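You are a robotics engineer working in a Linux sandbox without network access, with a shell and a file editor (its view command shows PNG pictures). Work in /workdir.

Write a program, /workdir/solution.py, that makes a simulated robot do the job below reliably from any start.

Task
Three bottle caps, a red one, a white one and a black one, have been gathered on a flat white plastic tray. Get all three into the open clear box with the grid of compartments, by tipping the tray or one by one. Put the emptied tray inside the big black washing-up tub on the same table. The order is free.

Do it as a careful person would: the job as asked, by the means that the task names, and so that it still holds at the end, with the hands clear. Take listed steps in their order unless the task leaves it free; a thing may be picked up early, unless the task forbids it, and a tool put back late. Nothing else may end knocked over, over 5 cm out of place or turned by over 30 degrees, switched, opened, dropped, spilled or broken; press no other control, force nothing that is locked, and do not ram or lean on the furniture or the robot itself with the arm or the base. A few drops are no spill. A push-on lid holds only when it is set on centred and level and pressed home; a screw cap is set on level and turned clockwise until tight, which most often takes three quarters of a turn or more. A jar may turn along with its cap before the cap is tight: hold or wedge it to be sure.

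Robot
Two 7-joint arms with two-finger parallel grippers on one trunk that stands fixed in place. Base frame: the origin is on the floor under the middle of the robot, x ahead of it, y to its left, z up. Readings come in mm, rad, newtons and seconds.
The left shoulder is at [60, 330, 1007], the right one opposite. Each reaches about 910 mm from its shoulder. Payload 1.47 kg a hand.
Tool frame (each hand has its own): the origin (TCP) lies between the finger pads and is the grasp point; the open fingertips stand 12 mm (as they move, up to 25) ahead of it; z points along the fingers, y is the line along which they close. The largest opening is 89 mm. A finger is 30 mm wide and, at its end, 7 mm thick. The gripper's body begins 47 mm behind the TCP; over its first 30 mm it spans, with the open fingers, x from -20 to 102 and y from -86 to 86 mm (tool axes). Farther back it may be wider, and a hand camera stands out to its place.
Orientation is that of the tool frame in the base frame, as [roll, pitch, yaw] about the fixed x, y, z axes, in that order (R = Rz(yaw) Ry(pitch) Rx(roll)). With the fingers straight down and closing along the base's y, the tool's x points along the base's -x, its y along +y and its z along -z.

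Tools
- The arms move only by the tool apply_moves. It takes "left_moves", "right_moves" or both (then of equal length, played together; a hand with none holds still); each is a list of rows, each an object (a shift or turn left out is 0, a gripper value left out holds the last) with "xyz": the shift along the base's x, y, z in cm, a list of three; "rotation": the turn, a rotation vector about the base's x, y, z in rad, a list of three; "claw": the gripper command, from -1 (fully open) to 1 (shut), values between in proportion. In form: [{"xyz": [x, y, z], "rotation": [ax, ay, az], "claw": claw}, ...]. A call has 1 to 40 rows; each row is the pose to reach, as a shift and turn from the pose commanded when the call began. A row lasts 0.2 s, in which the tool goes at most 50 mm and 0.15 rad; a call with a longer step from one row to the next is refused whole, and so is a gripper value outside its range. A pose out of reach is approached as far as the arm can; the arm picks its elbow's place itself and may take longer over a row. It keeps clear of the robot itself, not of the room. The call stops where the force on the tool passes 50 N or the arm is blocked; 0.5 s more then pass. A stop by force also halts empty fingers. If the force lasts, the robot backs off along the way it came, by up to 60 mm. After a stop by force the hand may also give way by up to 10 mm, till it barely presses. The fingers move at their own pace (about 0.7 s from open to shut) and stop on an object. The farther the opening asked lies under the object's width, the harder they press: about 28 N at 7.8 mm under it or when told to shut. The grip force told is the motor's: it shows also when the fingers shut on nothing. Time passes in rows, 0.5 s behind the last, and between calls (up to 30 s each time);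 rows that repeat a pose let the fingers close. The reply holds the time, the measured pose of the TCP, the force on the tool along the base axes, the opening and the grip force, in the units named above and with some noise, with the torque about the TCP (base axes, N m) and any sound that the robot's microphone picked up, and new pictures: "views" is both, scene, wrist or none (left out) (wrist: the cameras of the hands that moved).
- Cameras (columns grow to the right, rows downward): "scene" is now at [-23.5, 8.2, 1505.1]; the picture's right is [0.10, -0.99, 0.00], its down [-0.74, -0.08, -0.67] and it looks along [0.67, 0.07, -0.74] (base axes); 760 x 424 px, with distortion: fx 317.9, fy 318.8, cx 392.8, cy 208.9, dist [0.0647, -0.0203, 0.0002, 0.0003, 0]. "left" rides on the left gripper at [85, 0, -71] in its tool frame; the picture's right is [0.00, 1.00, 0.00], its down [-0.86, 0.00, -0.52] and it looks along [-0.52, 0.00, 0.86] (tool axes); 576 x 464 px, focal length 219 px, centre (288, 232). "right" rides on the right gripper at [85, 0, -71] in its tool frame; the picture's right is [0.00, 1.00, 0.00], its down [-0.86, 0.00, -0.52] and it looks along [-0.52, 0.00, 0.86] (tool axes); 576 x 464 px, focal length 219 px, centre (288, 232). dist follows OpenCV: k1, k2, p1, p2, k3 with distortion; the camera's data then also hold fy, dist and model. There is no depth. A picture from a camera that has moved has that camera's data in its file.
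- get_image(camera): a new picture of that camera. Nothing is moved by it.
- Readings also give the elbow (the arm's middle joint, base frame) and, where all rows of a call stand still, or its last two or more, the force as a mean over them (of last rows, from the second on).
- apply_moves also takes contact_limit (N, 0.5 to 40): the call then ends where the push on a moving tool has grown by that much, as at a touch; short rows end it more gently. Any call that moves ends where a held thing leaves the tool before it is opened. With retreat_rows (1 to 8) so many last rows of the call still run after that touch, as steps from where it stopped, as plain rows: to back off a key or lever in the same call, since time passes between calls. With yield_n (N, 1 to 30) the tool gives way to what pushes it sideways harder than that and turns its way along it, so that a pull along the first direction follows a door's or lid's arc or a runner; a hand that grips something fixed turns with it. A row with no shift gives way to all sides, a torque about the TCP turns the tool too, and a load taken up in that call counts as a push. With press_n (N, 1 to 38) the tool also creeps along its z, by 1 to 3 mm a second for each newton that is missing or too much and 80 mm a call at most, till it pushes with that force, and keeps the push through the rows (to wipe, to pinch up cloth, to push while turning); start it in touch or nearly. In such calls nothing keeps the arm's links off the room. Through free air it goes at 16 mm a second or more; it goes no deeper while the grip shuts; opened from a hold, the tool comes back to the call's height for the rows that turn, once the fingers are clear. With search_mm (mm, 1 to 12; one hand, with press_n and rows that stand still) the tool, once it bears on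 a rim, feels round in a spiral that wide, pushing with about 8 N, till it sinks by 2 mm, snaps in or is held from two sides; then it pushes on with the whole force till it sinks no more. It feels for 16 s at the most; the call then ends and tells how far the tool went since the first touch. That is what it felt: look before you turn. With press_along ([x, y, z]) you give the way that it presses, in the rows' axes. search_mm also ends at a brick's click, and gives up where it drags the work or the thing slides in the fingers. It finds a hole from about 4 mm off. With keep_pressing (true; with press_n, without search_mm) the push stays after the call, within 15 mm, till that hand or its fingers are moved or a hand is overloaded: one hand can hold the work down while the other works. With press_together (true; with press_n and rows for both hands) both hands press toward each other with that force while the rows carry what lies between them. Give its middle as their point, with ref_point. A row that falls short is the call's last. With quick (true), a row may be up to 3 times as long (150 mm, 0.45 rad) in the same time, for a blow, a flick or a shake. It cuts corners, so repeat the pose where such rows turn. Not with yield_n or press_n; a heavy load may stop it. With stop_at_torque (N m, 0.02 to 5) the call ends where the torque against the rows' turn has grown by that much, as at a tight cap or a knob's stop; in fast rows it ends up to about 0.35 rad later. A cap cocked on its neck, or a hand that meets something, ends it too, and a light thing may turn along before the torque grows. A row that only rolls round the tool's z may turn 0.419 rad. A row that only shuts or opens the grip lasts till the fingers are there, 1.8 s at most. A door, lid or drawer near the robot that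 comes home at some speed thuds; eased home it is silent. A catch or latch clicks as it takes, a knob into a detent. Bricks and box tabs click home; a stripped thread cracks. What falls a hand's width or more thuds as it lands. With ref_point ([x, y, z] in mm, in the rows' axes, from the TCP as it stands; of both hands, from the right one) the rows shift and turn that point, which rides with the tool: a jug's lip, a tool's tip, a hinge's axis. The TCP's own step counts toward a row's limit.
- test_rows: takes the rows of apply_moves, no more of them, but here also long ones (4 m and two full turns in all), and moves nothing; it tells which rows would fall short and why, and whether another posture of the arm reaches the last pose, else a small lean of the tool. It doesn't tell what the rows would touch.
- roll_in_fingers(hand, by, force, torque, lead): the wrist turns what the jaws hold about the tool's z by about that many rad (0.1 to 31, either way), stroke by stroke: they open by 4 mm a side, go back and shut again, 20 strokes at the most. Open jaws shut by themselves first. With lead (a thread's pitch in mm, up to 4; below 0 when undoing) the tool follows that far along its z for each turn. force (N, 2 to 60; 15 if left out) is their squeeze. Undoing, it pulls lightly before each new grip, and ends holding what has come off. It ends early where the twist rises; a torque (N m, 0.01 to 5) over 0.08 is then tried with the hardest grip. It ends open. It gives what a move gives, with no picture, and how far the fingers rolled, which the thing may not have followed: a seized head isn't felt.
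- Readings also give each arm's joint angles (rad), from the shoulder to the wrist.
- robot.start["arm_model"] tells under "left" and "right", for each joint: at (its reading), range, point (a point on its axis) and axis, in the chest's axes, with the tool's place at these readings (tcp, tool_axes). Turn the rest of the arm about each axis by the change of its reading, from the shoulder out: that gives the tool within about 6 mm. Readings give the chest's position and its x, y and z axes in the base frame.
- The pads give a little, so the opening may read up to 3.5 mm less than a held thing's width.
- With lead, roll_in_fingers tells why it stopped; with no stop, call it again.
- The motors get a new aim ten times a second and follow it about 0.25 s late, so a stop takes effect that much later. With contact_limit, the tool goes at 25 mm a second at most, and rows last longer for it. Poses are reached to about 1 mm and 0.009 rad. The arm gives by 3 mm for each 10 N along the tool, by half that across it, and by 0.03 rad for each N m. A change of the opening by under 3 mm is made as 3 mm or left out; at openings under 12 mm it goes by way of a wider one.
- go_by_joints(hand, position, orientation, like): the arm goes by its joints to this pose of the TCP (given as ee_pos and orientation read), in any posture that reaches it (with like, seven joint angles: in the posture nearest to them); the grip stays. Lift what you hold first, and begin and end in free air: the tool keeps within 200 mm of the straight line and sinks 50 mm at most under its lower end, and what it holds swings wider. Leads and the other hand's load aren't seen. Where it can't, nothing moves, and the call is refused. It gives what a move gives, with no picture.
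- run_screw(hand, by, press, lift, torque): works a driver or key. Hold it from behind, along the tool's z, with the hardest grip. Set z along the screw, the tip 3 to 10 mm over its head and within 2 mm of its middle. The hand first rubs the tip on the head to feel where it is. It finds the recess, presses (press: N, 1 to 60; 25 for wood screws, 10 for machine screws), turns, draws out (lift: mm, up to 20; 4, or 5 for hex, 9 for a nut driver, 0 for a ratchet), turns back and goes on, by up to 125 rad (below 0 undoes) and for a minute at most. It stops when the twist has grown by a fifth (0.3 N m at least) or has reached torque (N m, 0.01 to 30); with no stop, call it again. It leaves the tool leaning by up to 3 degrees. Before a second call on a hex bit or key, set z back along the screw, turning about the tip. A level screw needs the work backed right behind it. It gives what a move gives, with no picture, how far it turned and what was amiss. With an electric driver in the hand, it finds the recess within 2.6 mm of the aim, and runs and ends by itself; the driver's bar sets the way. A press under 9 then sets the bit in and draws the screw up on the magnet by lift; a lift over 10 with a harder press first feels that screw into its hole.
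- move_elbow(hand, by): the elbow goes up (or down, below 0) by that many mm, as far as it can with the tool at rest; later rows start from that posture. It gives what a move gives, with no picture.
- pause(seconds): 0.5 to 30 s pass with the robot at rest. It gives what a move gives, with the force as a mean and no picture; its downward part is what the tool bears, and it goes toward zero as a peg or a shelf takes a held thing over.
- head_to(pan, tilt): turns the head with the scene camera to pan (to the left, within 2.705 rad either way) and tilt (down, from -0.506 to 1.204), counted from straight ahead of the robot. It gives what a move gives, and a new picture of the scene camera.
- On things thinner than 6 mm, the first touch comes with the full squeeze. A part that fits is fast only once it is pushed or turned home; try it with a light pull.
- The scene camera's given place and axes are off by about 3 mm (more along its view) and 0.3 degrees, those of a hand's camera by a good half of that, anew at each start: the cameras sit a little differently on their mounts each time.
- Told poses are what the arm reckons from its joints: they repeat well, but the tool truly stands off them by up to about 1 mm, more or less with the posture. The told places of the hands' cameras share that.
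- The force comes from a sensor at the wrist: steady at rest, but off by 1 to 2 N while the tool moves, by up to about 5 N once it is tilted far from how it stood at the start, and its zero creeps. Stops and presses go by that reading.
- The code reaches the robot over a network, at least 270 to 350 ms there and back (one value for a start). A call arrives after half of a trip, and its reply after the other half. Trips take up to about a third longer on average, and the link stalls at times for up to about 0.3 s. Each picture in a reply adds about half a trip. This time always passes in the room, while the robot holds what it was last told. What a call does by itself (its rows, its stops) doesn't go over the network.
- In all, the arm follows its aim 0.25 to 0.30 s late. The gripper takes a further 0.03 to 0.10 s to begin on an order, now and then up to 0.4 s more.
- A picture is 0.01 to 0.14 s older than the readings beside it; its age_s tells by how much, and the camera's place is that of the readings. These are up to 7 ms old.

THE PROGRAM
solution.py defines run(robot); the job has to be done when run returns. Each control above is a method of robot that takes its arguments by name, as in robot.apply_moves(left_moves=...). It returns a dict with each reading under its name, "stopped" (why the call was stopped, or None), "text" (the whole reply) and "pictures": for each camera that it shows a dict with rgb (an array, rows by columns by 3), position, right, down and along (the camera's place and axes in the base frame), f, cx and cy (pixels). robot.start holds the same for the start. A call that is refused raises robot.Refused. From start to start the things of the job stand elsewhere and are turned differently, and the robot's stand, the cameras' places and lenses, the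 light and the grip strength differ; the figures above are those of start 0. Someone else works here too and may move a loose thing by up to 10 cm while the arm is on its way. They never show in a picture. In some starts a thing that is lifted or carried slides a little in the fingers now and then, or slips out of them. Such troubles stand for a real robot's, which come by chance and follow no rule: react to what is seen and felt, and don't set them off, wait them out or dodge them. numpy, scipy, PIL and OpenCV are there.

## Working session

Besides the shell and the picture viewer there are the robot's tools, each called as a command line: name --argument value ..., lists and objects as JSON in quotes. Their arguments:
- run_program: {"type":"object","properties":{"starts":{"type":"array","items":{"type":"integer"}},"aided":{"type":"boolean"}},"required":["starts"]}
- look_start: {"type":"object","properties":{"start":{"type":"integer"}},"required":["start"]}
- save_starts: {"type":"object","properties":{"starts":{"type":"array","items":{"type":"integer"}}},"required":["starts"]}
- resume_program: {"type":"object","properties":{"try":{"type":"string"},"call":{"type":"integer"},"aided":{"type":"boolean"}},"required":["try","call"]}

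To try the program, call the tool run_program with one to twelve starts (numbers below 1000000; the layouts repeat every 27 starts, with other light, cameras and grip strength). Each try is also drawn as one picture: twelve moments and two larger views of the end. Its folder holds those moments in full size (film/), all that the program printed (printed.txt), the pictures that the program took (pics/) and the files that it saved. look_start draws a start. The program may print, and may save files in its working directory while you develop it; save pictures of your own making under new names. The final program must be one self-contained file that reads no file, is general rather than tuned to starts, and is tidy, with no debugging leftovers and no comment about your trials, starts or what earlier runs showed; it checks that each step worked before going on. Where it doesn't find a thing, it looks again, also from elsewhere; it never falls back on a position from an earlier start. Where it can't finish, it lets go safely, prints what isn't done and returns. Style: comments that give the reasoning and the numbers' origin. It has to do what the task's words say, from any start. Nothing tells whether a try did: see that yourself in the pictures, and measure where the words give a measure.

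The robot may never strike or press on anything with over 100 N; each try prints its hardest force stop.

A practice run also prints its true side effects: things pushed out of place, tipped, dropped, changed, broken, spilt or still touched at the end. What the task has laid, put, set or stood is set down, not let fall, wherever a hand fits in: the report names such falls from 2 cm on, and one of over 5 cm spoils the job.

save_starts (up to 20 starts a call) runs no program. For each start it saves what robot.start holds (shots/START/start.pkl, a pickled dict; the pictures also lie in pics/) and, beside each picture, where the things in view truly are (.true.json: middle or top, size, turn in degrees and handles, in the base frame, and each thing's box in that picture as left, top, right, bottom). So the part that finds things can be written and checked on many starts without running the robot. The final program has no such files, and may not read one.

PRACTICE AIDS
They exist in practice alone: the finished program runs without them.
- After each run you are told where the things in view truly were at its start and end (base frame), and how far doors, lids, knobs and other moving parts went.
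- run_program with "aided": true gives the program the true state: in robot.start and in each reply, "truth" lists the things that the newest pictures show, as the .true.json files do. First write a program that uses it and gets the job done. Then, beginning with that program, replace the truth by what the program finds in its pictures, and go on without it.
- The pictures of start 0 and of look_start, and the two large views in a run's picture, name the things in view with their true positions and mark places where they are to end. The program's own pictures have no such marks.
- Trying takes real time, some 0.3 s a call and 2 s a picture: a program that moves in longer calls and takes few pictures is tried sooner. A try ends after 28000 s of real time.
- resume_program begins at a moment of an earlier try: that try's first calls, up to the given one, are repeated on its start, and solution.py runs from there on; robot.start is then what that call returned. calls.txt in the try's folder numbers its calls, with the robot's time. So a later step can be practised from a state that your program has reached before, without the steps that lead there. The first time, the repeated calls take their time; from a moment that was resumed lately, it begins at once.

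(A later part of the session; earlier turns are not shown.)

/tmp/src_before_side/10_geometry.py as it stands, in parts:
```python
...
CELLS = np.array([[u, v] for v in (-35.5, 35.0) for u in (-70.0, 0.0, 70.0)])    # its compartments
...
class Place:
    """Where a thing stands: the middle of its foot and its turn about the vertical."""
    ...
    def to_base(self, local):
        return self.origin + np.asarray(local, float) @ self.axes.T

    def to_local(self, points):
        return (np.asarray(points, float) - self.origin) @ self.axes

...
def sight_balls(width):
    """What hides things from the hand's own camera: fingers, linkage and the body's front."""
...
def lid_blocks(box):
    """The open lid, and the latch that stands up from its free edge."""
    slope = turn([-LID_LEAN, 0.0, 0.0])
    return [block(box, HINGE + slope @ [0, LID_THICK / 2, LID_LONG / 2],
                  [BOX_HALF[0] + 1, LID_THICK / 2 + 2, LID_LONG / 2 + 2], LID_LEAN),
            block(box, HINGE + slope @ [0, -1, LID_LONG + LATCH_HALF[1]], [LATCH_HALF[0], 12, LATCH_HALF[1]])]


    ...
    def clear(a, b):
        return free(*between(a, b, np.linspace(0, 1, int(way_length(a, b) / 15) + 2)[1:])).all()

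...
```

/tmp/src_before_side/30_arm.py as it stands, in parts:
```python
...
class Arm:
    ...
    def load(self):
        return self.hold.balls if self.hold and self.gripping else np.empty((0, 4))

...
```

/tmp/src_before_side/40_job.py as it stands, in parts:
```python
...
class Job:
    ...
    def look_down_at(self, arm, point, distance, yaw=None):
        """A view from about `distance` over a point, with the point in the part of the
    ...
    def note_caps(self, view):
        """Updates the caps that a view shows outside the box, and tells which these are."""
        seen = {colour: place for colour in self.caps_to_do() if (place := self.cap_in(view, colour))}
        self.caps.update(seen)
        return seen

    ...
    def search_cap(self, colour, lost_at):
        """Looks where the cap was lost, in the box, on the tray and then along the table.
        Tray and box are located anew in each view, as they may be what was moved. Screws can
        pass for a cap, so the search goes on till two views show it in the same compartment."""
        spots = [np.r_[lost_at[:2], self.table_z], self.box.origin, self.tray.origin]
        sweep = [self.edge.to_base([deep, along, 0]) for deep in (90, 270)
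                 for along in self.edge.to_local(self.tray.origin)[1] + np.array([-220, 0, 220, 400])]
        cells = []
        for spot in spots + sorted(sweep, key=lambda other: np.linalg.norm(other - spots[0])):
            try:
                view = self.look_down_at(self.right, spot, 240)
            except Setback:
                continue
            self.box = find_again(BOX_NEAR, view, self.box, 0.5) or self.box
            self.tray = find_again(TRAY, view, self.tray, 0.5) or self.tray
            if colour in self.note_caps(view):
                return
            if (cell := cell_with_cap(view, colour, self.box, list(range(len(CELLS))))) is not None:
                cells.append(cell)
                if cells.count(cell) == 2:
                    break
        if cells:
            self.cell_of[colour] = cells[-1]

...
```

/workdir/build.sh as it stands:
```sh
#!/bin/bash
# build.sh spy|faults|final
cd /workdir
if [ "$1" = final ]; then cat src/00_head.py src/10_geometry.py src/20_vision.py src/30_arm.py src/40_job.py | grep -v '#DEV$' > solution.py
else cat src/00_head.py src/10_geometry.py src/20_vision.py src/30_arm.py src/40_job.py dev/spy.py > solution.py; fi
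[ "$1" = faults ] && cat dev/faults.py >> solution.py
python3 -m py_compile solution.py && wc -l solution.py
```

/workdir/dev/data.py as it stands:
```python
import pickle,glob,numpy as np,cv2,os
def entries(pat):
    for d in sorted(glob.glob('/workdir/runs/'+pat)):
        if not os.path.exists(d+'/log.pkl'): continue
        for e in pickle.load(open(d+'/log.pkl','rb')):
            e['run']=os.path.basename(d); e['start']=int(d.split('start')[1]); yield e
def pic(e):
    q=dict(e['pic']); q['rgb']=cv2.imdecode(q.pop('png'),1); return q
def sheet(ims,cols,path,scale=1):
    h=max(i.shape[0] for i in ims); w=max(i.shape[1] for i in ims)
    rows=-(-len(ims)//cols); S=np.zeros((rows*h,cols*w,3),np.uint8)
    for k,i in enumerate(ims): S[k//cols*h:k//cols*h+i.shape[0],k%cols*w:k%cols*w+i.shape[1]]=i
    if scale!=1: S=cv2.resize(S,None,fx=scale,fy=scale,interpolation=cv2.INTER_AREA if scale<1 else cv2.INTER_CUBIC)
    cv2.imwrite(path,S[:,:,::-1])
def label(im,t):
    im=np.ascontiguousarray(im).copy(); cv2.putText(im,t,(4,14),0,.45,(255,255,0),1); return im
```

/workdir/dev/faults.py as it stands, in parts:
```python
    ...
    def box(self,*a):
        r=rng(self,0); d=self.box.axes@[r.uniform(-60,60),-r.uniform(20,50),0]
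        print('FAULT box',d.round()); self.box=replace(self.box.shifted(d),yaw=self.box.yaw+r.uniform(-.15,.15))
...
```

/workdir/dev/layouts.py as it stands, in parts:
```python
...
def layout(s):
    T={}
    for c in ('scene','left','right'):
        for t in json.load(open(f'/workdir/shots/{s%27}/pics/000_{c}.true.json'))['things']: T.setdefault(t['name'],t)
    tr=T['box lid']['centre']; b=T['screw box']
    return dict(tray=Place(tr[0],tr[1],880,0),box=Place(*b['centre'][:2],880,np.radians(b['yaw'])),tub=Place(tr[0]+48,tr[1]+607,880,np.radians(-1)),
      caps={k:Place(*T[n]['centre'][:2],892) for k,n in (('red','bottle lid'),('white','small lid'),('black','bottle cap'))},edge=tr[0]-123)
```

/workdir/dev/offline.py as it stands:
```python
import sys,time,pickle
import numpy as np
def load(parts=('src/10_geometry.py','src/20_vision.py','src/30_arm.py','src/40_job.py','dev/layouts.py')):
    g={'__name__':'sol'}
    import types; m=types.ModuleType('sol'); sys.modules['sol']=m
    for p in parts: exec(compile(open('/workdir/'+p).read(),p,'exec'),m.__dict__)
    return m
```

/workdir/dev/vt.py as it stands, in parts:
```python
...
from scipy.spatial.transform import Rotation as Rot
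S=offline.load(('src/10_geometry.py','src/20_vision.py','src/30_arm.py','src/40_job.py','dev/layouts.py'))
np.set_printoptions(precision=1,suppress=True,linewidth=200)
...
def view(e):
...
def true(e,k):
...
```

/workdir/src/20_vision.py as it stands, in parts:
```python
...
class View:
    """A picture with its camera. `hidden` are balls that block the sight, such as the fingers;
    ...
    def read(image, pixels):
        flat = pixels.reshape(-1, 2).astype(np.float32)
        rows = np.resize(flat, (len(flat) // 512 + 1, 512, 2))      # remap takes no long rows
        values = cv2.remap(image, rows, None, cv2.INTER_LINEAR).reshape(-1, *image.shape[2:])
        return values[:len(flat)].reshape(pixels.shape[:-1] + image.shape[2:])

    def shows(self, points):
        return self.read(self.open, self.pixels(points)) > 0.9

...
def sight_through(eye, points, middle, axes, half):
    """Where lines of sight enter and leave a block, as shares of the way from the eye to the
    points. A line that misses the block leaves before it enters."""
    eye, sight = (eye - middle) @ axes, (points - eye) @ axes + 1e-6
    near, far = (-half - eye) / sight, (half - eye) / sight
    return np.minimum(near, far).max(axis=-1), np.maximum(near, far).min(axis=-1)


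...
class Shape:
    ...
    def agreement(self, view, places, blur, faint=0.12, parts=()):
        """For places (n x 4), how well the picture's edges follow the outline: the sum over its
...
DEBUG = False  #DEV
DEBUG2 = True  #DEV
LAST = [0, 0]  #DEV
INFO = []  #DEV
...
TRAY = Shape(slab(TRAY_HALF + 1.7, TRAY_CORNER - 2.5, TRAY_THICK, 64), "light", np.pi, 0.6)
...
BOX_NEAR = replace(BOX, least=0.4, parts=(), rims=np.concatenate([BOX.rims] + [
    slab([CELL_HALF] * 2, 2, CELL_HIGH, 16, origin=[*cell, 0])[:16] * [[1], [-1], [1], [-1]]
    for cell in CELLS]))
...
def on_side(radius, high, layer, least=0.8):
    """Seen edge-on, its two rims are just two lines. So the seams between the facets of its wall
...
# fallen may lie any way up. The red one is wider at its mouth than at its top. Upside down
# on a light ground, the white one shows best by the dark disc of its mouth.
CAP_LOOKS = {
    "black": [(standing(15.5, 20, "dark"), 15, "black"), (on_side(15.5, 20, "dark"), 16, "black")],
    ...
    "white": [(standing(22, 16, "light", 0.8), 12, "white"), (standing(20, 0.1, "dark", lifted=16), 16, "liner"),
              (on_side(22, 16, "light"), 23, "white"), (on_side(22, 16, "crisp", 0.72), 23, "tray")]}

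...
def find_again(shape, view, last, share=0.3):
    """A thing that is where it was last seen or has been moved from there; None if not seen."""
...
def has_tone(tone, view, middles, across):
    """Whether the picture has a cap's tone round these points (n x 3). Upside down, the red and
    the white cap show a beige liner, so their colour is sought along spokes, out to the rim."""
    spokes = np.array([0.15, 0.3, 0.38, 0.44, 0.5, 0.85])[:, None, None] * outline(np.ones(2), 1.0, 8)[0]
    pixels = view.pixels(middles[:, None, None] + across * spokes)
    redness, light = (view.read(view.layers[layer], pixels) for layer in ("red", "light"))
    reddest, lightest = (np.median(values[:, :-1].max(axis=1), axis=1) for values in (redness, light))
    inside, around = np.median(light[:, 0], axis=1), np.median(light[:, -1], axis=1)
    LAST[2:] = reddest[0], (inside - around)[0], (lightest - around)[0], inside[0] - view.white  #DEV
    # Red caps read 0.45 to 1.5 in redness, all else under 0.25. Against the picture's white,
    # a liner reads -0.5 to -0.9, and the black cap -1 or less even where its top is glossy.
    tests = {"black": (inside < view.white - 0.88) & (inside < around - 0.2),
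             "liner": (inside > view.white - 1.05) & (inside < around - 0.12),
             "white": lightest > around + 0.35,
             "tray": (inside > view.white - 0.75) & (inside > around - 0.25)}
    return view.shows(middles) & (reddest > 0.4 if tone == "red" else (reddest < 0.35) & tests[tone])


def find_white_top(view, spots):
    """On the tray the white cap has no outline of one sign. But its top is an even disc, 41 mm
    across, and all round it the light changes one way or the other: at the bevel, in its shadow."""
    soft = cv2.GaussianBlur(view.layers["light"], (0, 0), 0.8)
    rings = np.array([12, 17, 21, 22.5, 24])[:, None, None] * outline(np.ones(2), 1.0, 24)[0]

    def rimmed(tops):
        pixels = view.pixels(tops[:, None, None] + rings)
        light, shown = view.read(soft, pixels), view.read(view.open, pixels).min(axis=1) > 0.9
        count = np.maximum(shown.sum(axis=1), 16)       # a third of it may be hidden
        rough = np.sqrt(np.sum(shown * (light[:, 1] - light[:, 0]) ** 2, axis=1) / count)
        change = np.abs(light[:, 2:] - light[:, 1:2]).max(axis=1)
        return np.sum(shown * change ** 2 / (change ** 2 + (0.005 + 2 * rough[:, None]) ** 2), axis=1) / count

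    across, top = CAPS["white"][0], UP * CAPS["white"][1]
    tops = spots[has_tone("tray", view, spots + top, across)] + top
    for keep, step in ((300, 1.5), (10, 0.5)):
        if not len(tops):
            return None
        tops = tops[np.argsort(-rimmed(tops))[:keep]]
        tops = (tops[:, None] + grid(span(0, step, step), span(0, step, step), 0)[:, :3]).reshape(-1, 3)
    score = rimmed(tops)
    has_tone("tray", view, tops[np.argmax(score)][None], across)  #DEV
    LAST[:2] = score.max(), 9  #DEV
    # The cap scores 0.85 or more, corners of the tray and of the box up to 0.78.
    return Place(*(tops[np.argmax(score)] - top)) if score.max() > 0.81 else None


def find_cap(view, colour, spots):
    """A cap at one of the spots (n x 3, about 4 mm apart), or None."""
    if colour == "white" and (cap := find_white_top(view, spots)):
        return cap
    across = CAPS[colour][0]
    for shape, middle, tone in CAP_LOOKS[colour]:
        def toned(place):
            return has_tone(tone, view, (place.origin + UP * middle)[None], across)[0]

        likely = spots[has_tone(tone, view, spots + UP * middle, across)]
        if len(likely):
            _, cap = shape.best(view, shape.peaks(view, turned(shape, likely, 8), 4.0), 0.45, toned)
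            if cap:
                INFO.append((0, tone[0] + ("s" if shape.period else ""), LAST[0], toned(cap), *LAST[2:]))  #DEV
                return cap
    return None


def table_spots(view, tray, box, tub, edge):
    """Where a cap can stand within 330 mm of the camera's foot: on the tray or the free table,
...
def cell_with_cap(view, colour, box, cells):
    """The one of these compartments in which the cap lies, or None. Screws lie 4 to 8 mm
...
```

```bash
cd /workdir; python3 - <<'E'
p='src/20_vision.py'; s=open(p).read()
def rep(a,b,n=1):
    global s
    assert s.count(a)==n,(a,s.count(a)); s=s.replace(a,b)
rep('''(on_side(22, 16, "crisp", 0.72), 23, "tray")]}''','''(on_side(22, 16, "crisp", 0.73), 23, "white on white")]}''')
rep('''             "tray": (inside > view.white - 0.75) & (inside > around - 0.25)}''','''             "white top": (inside > view.white - 0.75) & (inside > around - 0.25),
             "white on white": (inside > view.white - 0.35) & (around > view.white - 0.85)}''')
rep('has_tone("tray"','has_tone("white top"',2)
rep('''tone[0] + ("s" if shape.period else "")''','''tone[0] + ("s" if shape.period else "") + ("c" if shape.layer == "crisp" else "")''')
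rep('''    # a liner reads -0.5 to -0.9, and the black cap -1 or less even where its top is glossy.
''','''    # the white cap reads -0.3 or more (-0.7 in the hand's shade), a liner -0.5 to -0.9, and the
    # black cap -1 or less even where its top is glossy.
''')
rep('''# on a light ground, the white one shows best by the dark disc of its mouth.
''','''# on a light ground, the white one shows best by the dark disc of its mouth. On its side on the
# tray, only a faint outline shows; it agrees by 0.75 or more, the tray's corners by up to 0.7.
''')
open(p,'w').write(s)

p='src/40_job.py'; s=open(p).read()
rep('''            self.box = find_again(BOX_NEAR, view, self.box, 0.5) or self.box
            self.tray = find_again(TRAY, view, self.tray, 0.5) or self.tray
            if colour in self.note_caps(view):
                return
            if (cell := cell_with_cap(view, colour, self.box, list(range(len(CELLS))))) is not None:
''','''            box = find_again(BOX_NEAR, view, self.box, 0.5)
            self.box, self.tray = box or self.box, find_again(TRAY, view, self.tray, 0.5) or self.tray
            if colour in self.note_caps(view):
                return
            if box and (cell := cell_with_cap(view, colour, box, list(range(len(CELLS))))) is not None:
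''')
open(p,'w').write(s)
E
cat > /tmp/c7.py <<'E'
import sys; sys.path.insert(0,'/workdir/dev')
from vt import *
from multiprocessing import Pool
def one(e):
    v=view(e); tray,box,tub,edge=(true(e,k) for k in('tray','box','tub','edge'))
    S.INFO.clear(); t=time.process_time()
    p=S.find_cap(v,'white',S.table_spots(v,tray,box,tub,edge)); T=e['truth'].get('small lid')
    return e['run'],e['n'],p and (round(float(np.hypot(p.x-T['centre'][0],p.y-T['centre'][1])),1),[(i[1],round(float(i[2]),2)) for i in S.INFO]),round(time.process_time()-t,1)
E=pickle.load(open('/tmp/side.pkl','rb'))
for r in Pool(2).map(one,E): print(r)
E
python3 /tmp/c7.py
```

```text
('014_start54', 26, (2.7, [('wsc', 0.77)]), 2.9)
('014_start54', 29, (3.7, [('wsc', 0.77)]), 2.9)
('014_start54', 33, None, 2.7)
('014_start54', 35, (81.3, []), 0.2)
('021_start208', 25, None, 2.6)
('021_start208', 30, None, 0.9)
('021_start208', 35, (2.8, [('wsc', 0.8)]), 2.8)
('021_start208', 38, (1.9, [('wsc', 0.87)]), 2.1)
('021_start208', 41, None, 1.5)
('021_start208', 47, (3.3, [('wsc', 0.81)]), 3.2)
('021_start208', 54, None, 0.6)
('021_start208', 59, None, 0.5)
('021_start208', 63, (3.6, [('wsc', 0.74)]), 1.4)
('021_start208', 67, (3.0, [('wsc', 0.78)]), 2.9)
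('021_start208', 72, None, 0.4)
('021_start208', 75, None, 0.6)
('021_start208', 78, None, 1.3)
('021_start208', 81, None, 0.6)
('021_start208', 86, (3.4, [('wsc', 0.82)]), 3.0)
('021_start208', 90, (2.6, [('wsc', 0.8)]), 2.8)
('021_start208', 96, (49.2, [('wsc', 0.76)]), 0.6)
('021_start208', 101, (2.7, [('wsc', 0.76)]), 2.5)
('021_start208', 105, (2.0, [('wsc', 0.79)]), 3.0)
('021_start208', 110, None, 2.2)
('021_start208', 113, None, 2.0)
('021_start208', 127, None, 0.7)
('021_start208', 134, (3.6, [('wsc', 0.84)]), 3.0)
('021_start208', 137, None, 1.9)
('021_start208', 151, None, 0.7)
('021_start208', 159, (1.4, [('wsc', 0.83)]), 2.6)
('021_start208', 162, None, 2.9)
('021_start208', 167, None, 0.7)
('021_start208', 171, None, 2.6)
('021_start208', 174, (1.6, [('wsc', 0.82)]), 2.8)
('021_start208', 177, None, 3.4)
('021_start208', 180, (2.0, [('wsc', 0.77)]), 2.8)
('021_start208', 183, None, 1.2)
('021_start208', 190, None, 1.9)
('021_start208', 196, None, 0.5)
('021_start208', 199, None, 0.6)
('021_start208', 202, None, 0.6)
('021_start208', 206, (2.1, [('wsc', 0.8)]), 2.8)
('021_start208', 209, (2.5, [('wsc', 0.79)]), 2.5)
('021_start208', 224, (2.2, [('wsc', 0.81)]), 2.5)
('021_start208', 231, (2.1, [('wsc', 0.77)]), 2.4)
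('021_start208', 238, (2.7, [('wsc', 0.79)]), 2.3)
('021_start208', 245, (2.3, [('wsc', 0.79)]), 2.4)
```

```bash
cd /workdir; cat dev/layouts.py | head -60; cat > /tmp/c8.py <<'E'
import sys; sys.path.insert(0,'/workdir/dev')
from vt import *
class A:
    hand='right'
    def travel(s,goal,*a): s.pose=goal
    def look(s):
        p,R=s.pose; b=S.sight_balls(89)
        pic=dict(rgb=np.zeros((464,576,3),np.uint8),position=p+R@S.CAMERA_AT,right=R@[0,1,0],down=R@[-.86,0,-.52],along=R@[-.52,0,.86],f=219,cx=288,cy=232)
        return S.View(pic,np.c_[p+b[:,:3]@R.T,b[:,3]])
for k in range(27):
    L=S.layout(k); j=S.Job.__new__(S.Job); j.caps={}; j.tray,j.box,j.tub=L['tray'],L['box'],L['tub']; j.edge=S.Place(L['edge'],0,880)
    a=A(); v=j.look_down_at(a,j.box.origin,240)
    f,s,c=S.BOX_NEAR.agreement(v,np.r_[j.box.origin,j.box.yaw][None],1.)
    cells=j.box.to_base(np.c_[S.CELLS,np.full(6,20)])
    behind=[bool(np.maximum(e,0)<=np.minimum(l,1)) for e,l in zip(*S.sight_through(v.eye,cells,*S.lid_blocks(j.box)[0]))]
    print(k,round(np.degrees(j.box.yaw)),(s/c).round(2).tolist(),'eye in box frame',j.box.to_local(v.eye).round(),v.shows(cells).sum(),'behind lid',sum(behind))
E
python3 /tmp/c8.py
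```

```text
import json
def layout(s):
    T={}
    for c in ('scene','left','right'):
        for t in json.load(open(f'/workdir/shots/{s%27}/pics/000_{c}.true.json'))['things']: T.setdefault(t['name'],t)
    tr=T['box lid']['centre']; b=T['screw box']
    return dict(tray=Place(tr[0],tr[1],880,0),box=Place(*b['centre'][:2],880,np.radians(b['yaw'])),tub=Place(tr[0]+48,tr[1]+607,880,np.radians(-1)),
      caps={k:Place(*T[n]['centre'][:2],892) for k,n in (('red','bottle lid'),('white','small lid'),('black','bottle cap'))},edge=tr[0]-123)
0 6 [0.74] eye in box frame [  0.   0. 240.] 6 behind lid 0
1 51 [0.73] eye in box frame [  0.   0. 240.] 6 behind lid 0
2 -89 [0.72] eye in box frame [ -0.   0. 240.] 6 behind lid 0
3 -90 [0.72] eye in box frame [  0.   0. 240.] 6 behind lid 0
4 120 [1.0] eye in box frame [ 36. 155. 300.] 6 behind lid 3
5 26 [0.74] eye in box frame [  0.   0. 240.] 6 behind lid 0
6 -1 [0.73] eye in box frame [ -0.   0. 240.] 6 behind lid 0
7 -149 [0.7] eye in box frame [ 31. -13. 238.] 6 behind lid 0
8 -6 [0.73] eye in box frame [  0.   0. 240.] 6 behind lid 0
9 35 [0.74] eye in box frame [  0.   0. 240.] 6 behind lid 0
10 -59 [0.73] eye in box frame [  0.   0. 240.] 6 behind lid 0
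11 98 [0.97] eye in box frame [-47.   9. 337.] 6 behind lid 0
12 -123 [0.72] eye in box frame [ -0.  -0. 240.] 6 behind lid 0
13 27 [0.71] eye in box frame [  0.   0. 240.] 6 behind lid 0
14 -155 [0.74] eye in box frame [  0.   0. 240.] 6 behind lid 0
15 34 [0.72] eye in box frame [  0.   0. 240.] 6 behind lid 0
16 -9 [0.73] eye in box frame [  0.   0. 240.] 6 behind lid 0
17 -7 [0.74] eye in box frame [  0.   0. 240.] 6 behind lid 0
18 35 [0.71] eye in box frame [  0.   0. 240.] 6 behind lid 0
19 -166 [0.74] eye in box frame [  0.   0. 240.] 6 behind lid 0
20 75 [0.73] eye in box frame [  0.   0. 240.] 6 behind lid 0
21 -165 [0.7] eye in box frame [ 32. -10. 238.] 6 behind lid 0
22 155 [0.78] eye in box frame [ 37.  -4. 267.] 6 behind lid 0
23 -164 [0.74] eye in box frame [  0.   0. 240.] 6 behind lid 0
24 177 [0.74] eye in box frame [ -0.   0. 240.] 6 behind lid 0
25 -102 [0.72] eye in box frame [ -0.  -0. 240.] 6 behind lid 0
26 156 [0.7] eye in box frame [ 32.  -9. 238.] 6 behind lid 0
```

```bash
cd /workdir; ./build.sh faults
```

```text
1627 solution.py
```

run_program --starts '[208]' --aided true

```text
start 208: the program ran to its end; ended at 439 s after 198 calls; force stops 0; side effects: none; picture: runs/022_start208/film.png
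truly, at the start (base frame, mm): bottle lid middle [676.0, -365.0, 902.0], turned -101.0 degrees; screw box middle [719.0, -180.0, 899.0], turned -166.0 degrees; small lid middle [614.0, -432.0, 900.0], turned -22.0 degrees; bottle cap middle [700.0, -420.0, 902.0], turned -90.0 degrees; box lid middle [660.0, -420.0, 886.0], turned -90.0 degrees; screw box latch middle [741.0, -269.0, 1085.0], turned to 62.0 degrees (shut 0.0, open 100.0); screw box lid middle [741.0, -267.0, 991.0], turned to 96.0 degrees (shut 0.0, open 100.0)
truly, at the end (base frame, mm): bottle lid middle [708.0, -143.0, 896.0], turned 118.0 degrees; screw box middle [717.0, -177.0, 899.0], turned -166.0 degrees; small lid middle [641.0, -157.0, 893.0], turned -4.0 degrees; bottle cap middle [779.0, -127.0, 897.0], turned -79.0 degrees; box lid middle [708.0, 221.0, 890.0], turned -2.0 degrees; wash tub top [713.0, 192.0, 884.0], turned -91.0 degrees; jar lid middle [605.0, 606.0, 928.0], turned -90.0 degrees
truly, parts that move: screw box latch turns from 0 (shut) to 100 (open) degrees: 62 at the start, 62 to 62 on the way, 62 at the end; screw box lid turns from 0 (shut) to 100 (open) degrees: 96 at the start, 96 to 96.2 on the way, 96.2 at the end; left stove knob turns from 0 (shut) to 160 (open) degrees: 0 at the start, 0 to 0 on the way, 0 at the end; igniter button slides from 0 (shut) to 5 (open) mm: -0 at the start, -0 to -0 on the way, -0 at the end; right stove knob turns from 0 (shut) to 160 (open) degrees: 0 at the start, 0 to 0 on the way, 0 at the end
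FAULT box [-14.  24.   0.]
the right hand did not get there (stopped in row 4 (right hand): the held thing left the tool; the commanded pose is now the measured one)
the white cap is not where it was
the white cap is not where it was
FAULT tray [ 58. -52.   0.]
check 78.9 [0.83 1.  ]
the tray is not where it was
check 0.5 [0.65 0.96]
FAULT tray at edge [ 0. 38.  0.]
check 37.1 [0.99 0.94]
the tray is not where it was
check 0.5 [0.99 0.92]
check 0.0 [0.98 0.83]
FAULT tub [-7. 25.  0.]
Done: the caps are in the box, the tray is in the tub.
cpu 94
```

```bash
cd /workdir; grep -v "picture\|test_rows" runs/022_start208/log.txt | cut -c1-190 | sed -n 12,75p
```

```text
17 fingers<take_cap<move_cap 47.3 r [615.1, -431.9, 921.0] [-0.1, 0.4, -0.1, 1.7, 0.1, 1.1, -0.1] 43.9 15.8 [0.1, 0.6, -0.3]  
18 move<take_cap<move_cap 49.2 r [614.7, -431.8, 979.0] [-0.1, 0.3, -0.1, 1.6, 0.0, 1.2, -0.1] 43.9 16.3 [0.3, 0.3, -0.7]  
20 move<travel<carry 56.5 r [618.8, -394.1, 1025.6] [-0.1, 0.2, -0.1, 1.6, 0.1, 1.3, -0.1] 39.6 0.1 [0.5, 0.7, -0.2] stopped in row 4 (right hand): the held thing left the tool; the commande
21 back_off<move_cap<move_caps 58.1 r [618.6, -393.7, 1055.5] [-0.1, 0.2, -0.1, 1.5, 0.1, 1.3, -0.1] 39.6 0.2 [0.3, 0.4, -0.3]  
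23 move<travel<look_down_at 60.2 r [558.8, -386.8, 1028.6] [-0.0, -0.1, -0.1, 2.1, -0.0, 0.9, 0.0] 39.6 0.0 [0.0, 0.9, 0.1]  
24 fingers<travel<look_down_at 61.9 r [558.8, -387.3, 1028.2] [-0.0, -0.1, -0.1, 2.1, -0.0, 0.9, 0.0] 88.8 0.1 [0.2, 1.0, 0.0]  
26 fingers<travel<take_cap 69.7 r [558.8, -387.3, 1028.2] [-0.0, -0.1, -0.1, 2.1, -0.0, 0.9, 0.0] 68.1 0.1 [0.4, 0.9, 0.0]  
28 move<travel<take_cap 71.7 r [579.4, -415.7, 979.7] [-0.1, 0.2, -0.1, 1.8, 0.0, 1.2, -0.1] 68.1 0.0 [0.4, 1.0, -0.6]  
30 back_off<move_cap<move_caps 74.2 r [579.5, -414.3, 1008.9] [-0.1, 0.2, -0.1, 1.7, 0.0, 1.3, -0.1] 68.1 0.1 [0.6, 0.7, -0.3]  
32 move<travel<look_down_at 76.2 r [520.1, -405.4, 1028.3] [-0.1, -0.3, -0.1, 2.2, -0.0, 0.9, 0.0] 68.1 0.1 [0.4, 0.5, -0.4]  
33 fingers<travel<look_down_at 77.8 r [519.9, -405.1, 1028.5] [-0.1, -0.3, -0.1, 2.2, -0.0, 0.9, 0.0] 88.8 0.1 [0.3, 0.8, -0.3]  
35 fingers<travel<take_cap 86.6 r [519.9, -405.1, 1028.4] [-0.1, -0.3, -0.1, 2.2, -0.0, 0.9, 0.0] 68.1 0.0 [0.3, 0.7, -0.2]  
37 move<travel<take_cap 89.0 r [650.7, -457.6, 978.2] [-0.1, 0.5, -0.1, 1.4, 0.1, 1.3, -0.4] 68.1 0.1 [0.3, 0.5, -0.5]  
39 back_off<move_cap<move_caps 91.5 r [650.7, -457.4, 1008.3] [-0.1, 0.5, -0.1, 1.3, 0.1, 1.4, -0.4] 68.1 0.0 [0.0, 0.6, -0.2]  
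41 move<travel<look_down_at 94.0 r [591.9, -444.4, 1028.4] [-0.1, 0.0, -0.2, 2.0, 0.0, 0.9, 0.0] 68.1 0.1 [0.3, 0.9, -0.3]  
42 fingers<travel<look_down_at 95.5 r [591.9, -444.4, 1028.3] [-0.1, 0.0, -0.2, 2.0, 0.0, 0.9, 0.0] 88.8 0.0 [0.1, 0.8, -0.4]  
44 fingers<travel<take_cap 104.3 r [591.9, -444.4, 1028.3] [-0.1, 0.0, -0.2, 2.0, 0.0, 0.9, 0.0] 68.1 0.1 [0.4, 0.7, -0.4]  
46 move<travel<take_cap 106.7 r [651.2, -456.8, 979.0] [-0.1, 0.5, -0.1, 1.4, 0.1, 1.3, -0.2] 68.1 0.2 [0.8, 0.8, 0.1]  
48 move<take_cap<move_cap 108.8 r [654.1, -455.0, 951.1] [-0.1, 0.5, -0.1, 1.4, 0.1, 1.2, -0.2] 68.1 0.0 [0.7, 0.9, -0.2]  
49 move<take_cap<move_cap 111.3 r [654.5, -456.0, 921.5] [-0.1, 0.5, -0.1, 1.5, 0.1, 1.2, -0.2] 68.1 0.0 [0.5, 0.9, -0.1]  
51 fingers<take_cap<move_cap 114.2 r [654.5, -456.0, 921.6] [-0.1, 0.5, -0.1, 1.5, 0.1, 1.2, -0.2] 45.3 15.9 [0.5, 0.7, -0.2]  
52 move<take_cap<move_cap 116.2 r [653.9, -455.9, 978.8] [-0.1, 0.5, -0.1, 1.4, 0.1, 1.3, -0.3] 45.3 16.2 [0.9, 0.7, -0.2]  
54 move<travel<carry 126.9 r [609.9, -308.7, 1127.4] [0.1, 0.2, -0.0, 1.4, -0.2, 1.5, -0.3] 44.9 14.5 [0.2, 0.4, 0.0]  
55 move<travel<carry 129.0 r [616.4, -213.1, 1170.4] [0.2, 0.4, 0.0, 1.0, -0.1, 1.7, -0.2] 44.9 14.4 [0.5, 0.5, -0.1]  
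56 move<travel<carry 131.9 r [629.5, -136.0, 975.0] [0.3, 0.5, 0.1, 1.4, -0.0, 1.3, 0.2] 44.9 14.9 [0.1, 0.7, 0.1]  
58 back_off<box_has_stayed<put_cap 136.9 r [629.6, -135.9, 1115.0] [0.3, 0.6, 0.1, 0.8, -0.0, 1.8, 0.1] 44.9 14.9 [0.8, 0.2, -0.3]  
61 move<travel<carry 140.8 r [640.1, -163.6, 974.7] [0.2, 0.5, 0.1, 1.4, -0.0, 1.3, 0.1] 44.9 15.4 [0.5, 0.8, 0.1]  
63 move<put_cap<new 143.4 r [641.3, -164.4, 974.8] [0.2, 0.5, 0.1, 1.4, -0.0, 1.3, 0.0] 44.9 14.5 [0.7, 0.7, -0.3]  
64 feel<put_cap<new 147.1 r [641.1, -164.1, 937.8] [0.2, 0.5, 0.1, 1.5, -0.0, 1.2, 0.0] 44.9 14.7 [0.4, 0.4, -0.2]  
65 fingers<put_cap<new 148.6 r [641.1, -164.1, 937.9] [0.2, 0.5, 0.1, 1.5, -0.0, 1.2, 0.0] 49.9 0.1 [0.5, 0.4, 0.0]  
65 MOVED screw box [-1.  1.  0.]
66 move<put_cap<new 150.5 r [641.5, -163.8, 974.6] [0.2, 0.5, 0.1, 1.4, -0.0, 1.3, 0.0] 49.9 0.1 [0.7, 0.7, -0.3]  
69 move<travel<take_cap 158.5 r [529.9, -253.0, 1067.4] [0.1, -0.1, 0.1, 1.9, 0.1, 1.2, -1.0] 49.9 0.0 [0.3, 0.6, -0.3]  
69 MOVED screw box latch [-1.  1.  0.]
70 move<travel<take_cap 160.8 r [573.7, -330.9, 1062.7] [-0.0, 0.1, -0.0, 1.6, 0.1, 1.4, -1.7] 49.9 0.0 [0.5, 0.8, 0.4]  
71 move<travel<take_cap 162.5 r [595.6, -373.3, 1022.2] [-0.0, 0.3, -0.0, 1.5, 0.0, 1.5, -1.9] 49.9 0.1 [0.6, 0.3, -0.1]  
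72 move<travel<take_cap 164.0 r [602.9, -376.9, 985.9] [-0.0, 0.3, -0.0, 1.6, -0.0, 1.3, -2.0] 49.9 0.0 [0.8, 0.5, -0.3]  
73 move<travel<take_cap 166.5 r [675.7, -365.3, 979.9] [-0.1, 0.6, 0.1, 1.2, -0.0, 1.4, -2.7] 49.9 0.0 [0.5, 0.7, 0.2]  
74 fingers<travel<take_cap 167.8 r [676.0, -365.3, 979.2] [-0.1, 0.6, 0.1, 1.2, -0.0, 1.4, -2.7] 55.9 0.1 [0.7, 0.4, -0.2]  
76 move<take_cap<move_cap 169.9 r [676.8, -365.8, 951.4] [-0.1, 0.6, 0.1, 1.3, -0.0, 1.4, -2.7] 55.9 0.0 [0.7, 0.4, 0.1]  
77 move<take_cap<move_cap 172.3 r [677.2, -364.8, 921.9] [-0.1, 0.6, 0.1, 1.3, -0.0, 1.3, -2.7] 55.9 0.0 [0.5, 0.2, -0.2]  
79 fingers<take_cap<move_cap 175.3 r [677.1, -365.3, 921.7] [-0.1, 0.6, 0.1, 1.3, -0.0, 1.3, -2.7] 40.7 16.4 [0.7, 0.0, -0.2]  
80 move<take_cap<move_cap 177.3 r [677.2, -365.0, 979.9] [-0.1, 0.6, 0.0, 1.2, 0.0, 1.4, -2.7] 40.7 16.1 [0.5, 0.7, -0.3]  
82 move<travel<carry 184.0 r [629.3, -389.4, 1017.1] [-0.1, 0.4, -0.1, 1.4, 0.2, 1.4, -2.0] 40.7 16.3 [0.2, 0.3, -0.6]  
83 move<travel<carry 186.2 r [633.8, -341.2, 1124.9] [-0.0, 0.4, -0.0, 1.1, 0.1, 1.7, -1.8] 40.7 15.8 [0.8, 0.2, -0.3]  
84 move<travel<carry 188.2 r [640.5, -303.0, 1155.1] [-0.1, 0.5, -0.0, 0.9, 0.3, 1.8, -1.5] 40.7 16.9 [0.6, -0.2, -0.7]  
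85 move<travel<carry 190.7 r [604.7, -187.2, 1093.4] [0.2, 0.2, 0.0, 1.5, 0.1, 1.3, -1.0] 40.7 15.7 [0.7, 0.2, -0.7]  
86 move<travel<carry 194.4 r [707.6, -147.1, 974.6] [0.3, 0.7, -0.1, 1.0, 0.1, 1.3, -0.0] 40.7 15.9 [0.7, 0.3, -0.3]  
88 move<put_cap<new 197.0 r [706.6, -146.3, 974.2] [0.3, 0.7, -0.1, 1.1, 0.1, 1.3, 0.0] 40.7 15.9 [0.6, 0.6, 0.0]  
89 feel<put_cap<new 201.1 r [707.0, -146.0, 934.2] [0.4, 0.7, -0.1, 1.2, 0.1, 1.2, -0.0] 40.7 16.2 [0.3, 0.2, 2.0]  
90 fingers<put_cap<new 202.7 r [707.0, -145.4, 933.2] [0.4, 0.7, -0.1, 1.2, 0.1, 1.2, -0.0] 46.0 0.9 [0.3, 0.7, 2.9]  
90 MOVED screw box [-1.  2.  0.]
91 move<put_cap<new 204.8 r [706.8, -147.1, 974.0] [0.4, 0.7, -0.1, 1.0, 0.1, 1.3, -0.0] 46.0 0.1 [0.5, 0.6, -0.5]  
94 move<travel<take_cap 211.1 r [591.6, -220.5, 1092.4] [0.4, 0.0, -0.2, 1.7, -0.0, 1.1, -0.1] 46.0 0.0 [0.6, 0.3, -0.2]  
94 MOVED screw box latch [0. 2. 0.]
95 move<travel<take_cap 212.9 r [579.3, -321.1, 1074.2] [0.3, -0.1, -0.2, 1.9, -0.1, 1.1, 0.1] 46.0 0.0 [0.5, 0.2, 0.2]  
96 move<travel<take_cap 215.0 r [635.4, -427.1, 995.0] [0.1, 0.2, -0.3, 1.8, 0.0, 0.9, -0.1] 46.0 0.0 [0.5, 0.6, 0.2]  
97 move<travel<take_cap 216.5 r [691.6, -418.2, 981.1] [0.1, 0.4, -0.3, 1.6, 0.1, 0.9, -0.1] 46.0 0.0 [0.7, 0.1, 0.3]  
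98 fingers<travel<take_cap 218.0 r [691.9, -417.7, 979.6] [0.1, 0.4, -0.3, 1.6, 0.1, 0.9, -0.1] 54.1 0.1 [0.6, 0.6, -0.3]  
100 move<take_cap<move_cap 220.2 r [692.3, -417.8, 953.1] [0.1, 0.4, -0.3, 1.7, 0.2, 0.8, -0.1] 54.1 0.1 [0.4, 0.8, -0.1]  
101 move<take_cap<move_cap 222.7 r [692.4, -418.3, 922.5] [0.1, 0.4, -0.3, 1.7, 0.2, 0.8, -0.1] 54.1 0.1 [0.2, 0.3, 0.2]  
103 fingers<take_cap<move_cap 225.5 r [692.5, -418.4, 922.6] [0.1, 0.4, -0.3, 1.7, 0.2, 0.8, -0.1] 31.3 16.4 [0.3, 0.2, 0.0]  
104 move<take_cap<move_cap 227.3 r [692.8, -418.0, 980.8] [0.1, 0.4, -0.3, 1.6, 0.1, 0.9, -0.1] 31.3 15.9 [0.5, 0.8, -0.4]  
106 move<travel<carry 233.9 r [697.9, -345.3, 1121.7] [0.2, 0.4, -0.3, 1.2, 0.1, 1.3, 0.0] 31.3 15.9 [0.9, 0.2, -0.3]  
```

View /workdir/runs/022_start208/film.png

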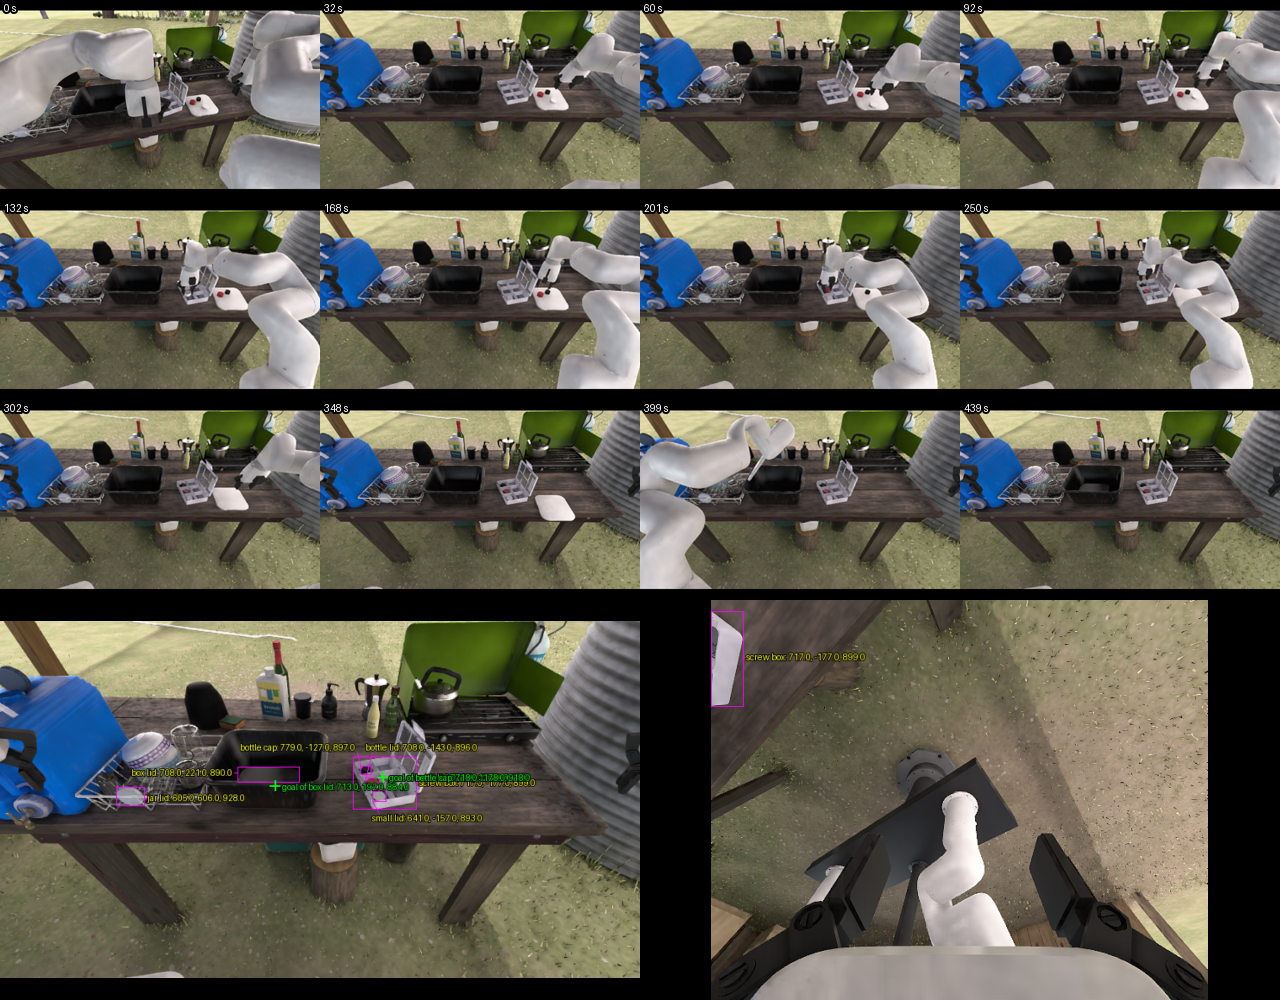

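```bash
cd /workdir; sed -i 's/^DEBUG2 = True/DEBUG2 = False/' src/20_vision.py; ./build.sh spy
```

```text
1596 solution.py
```

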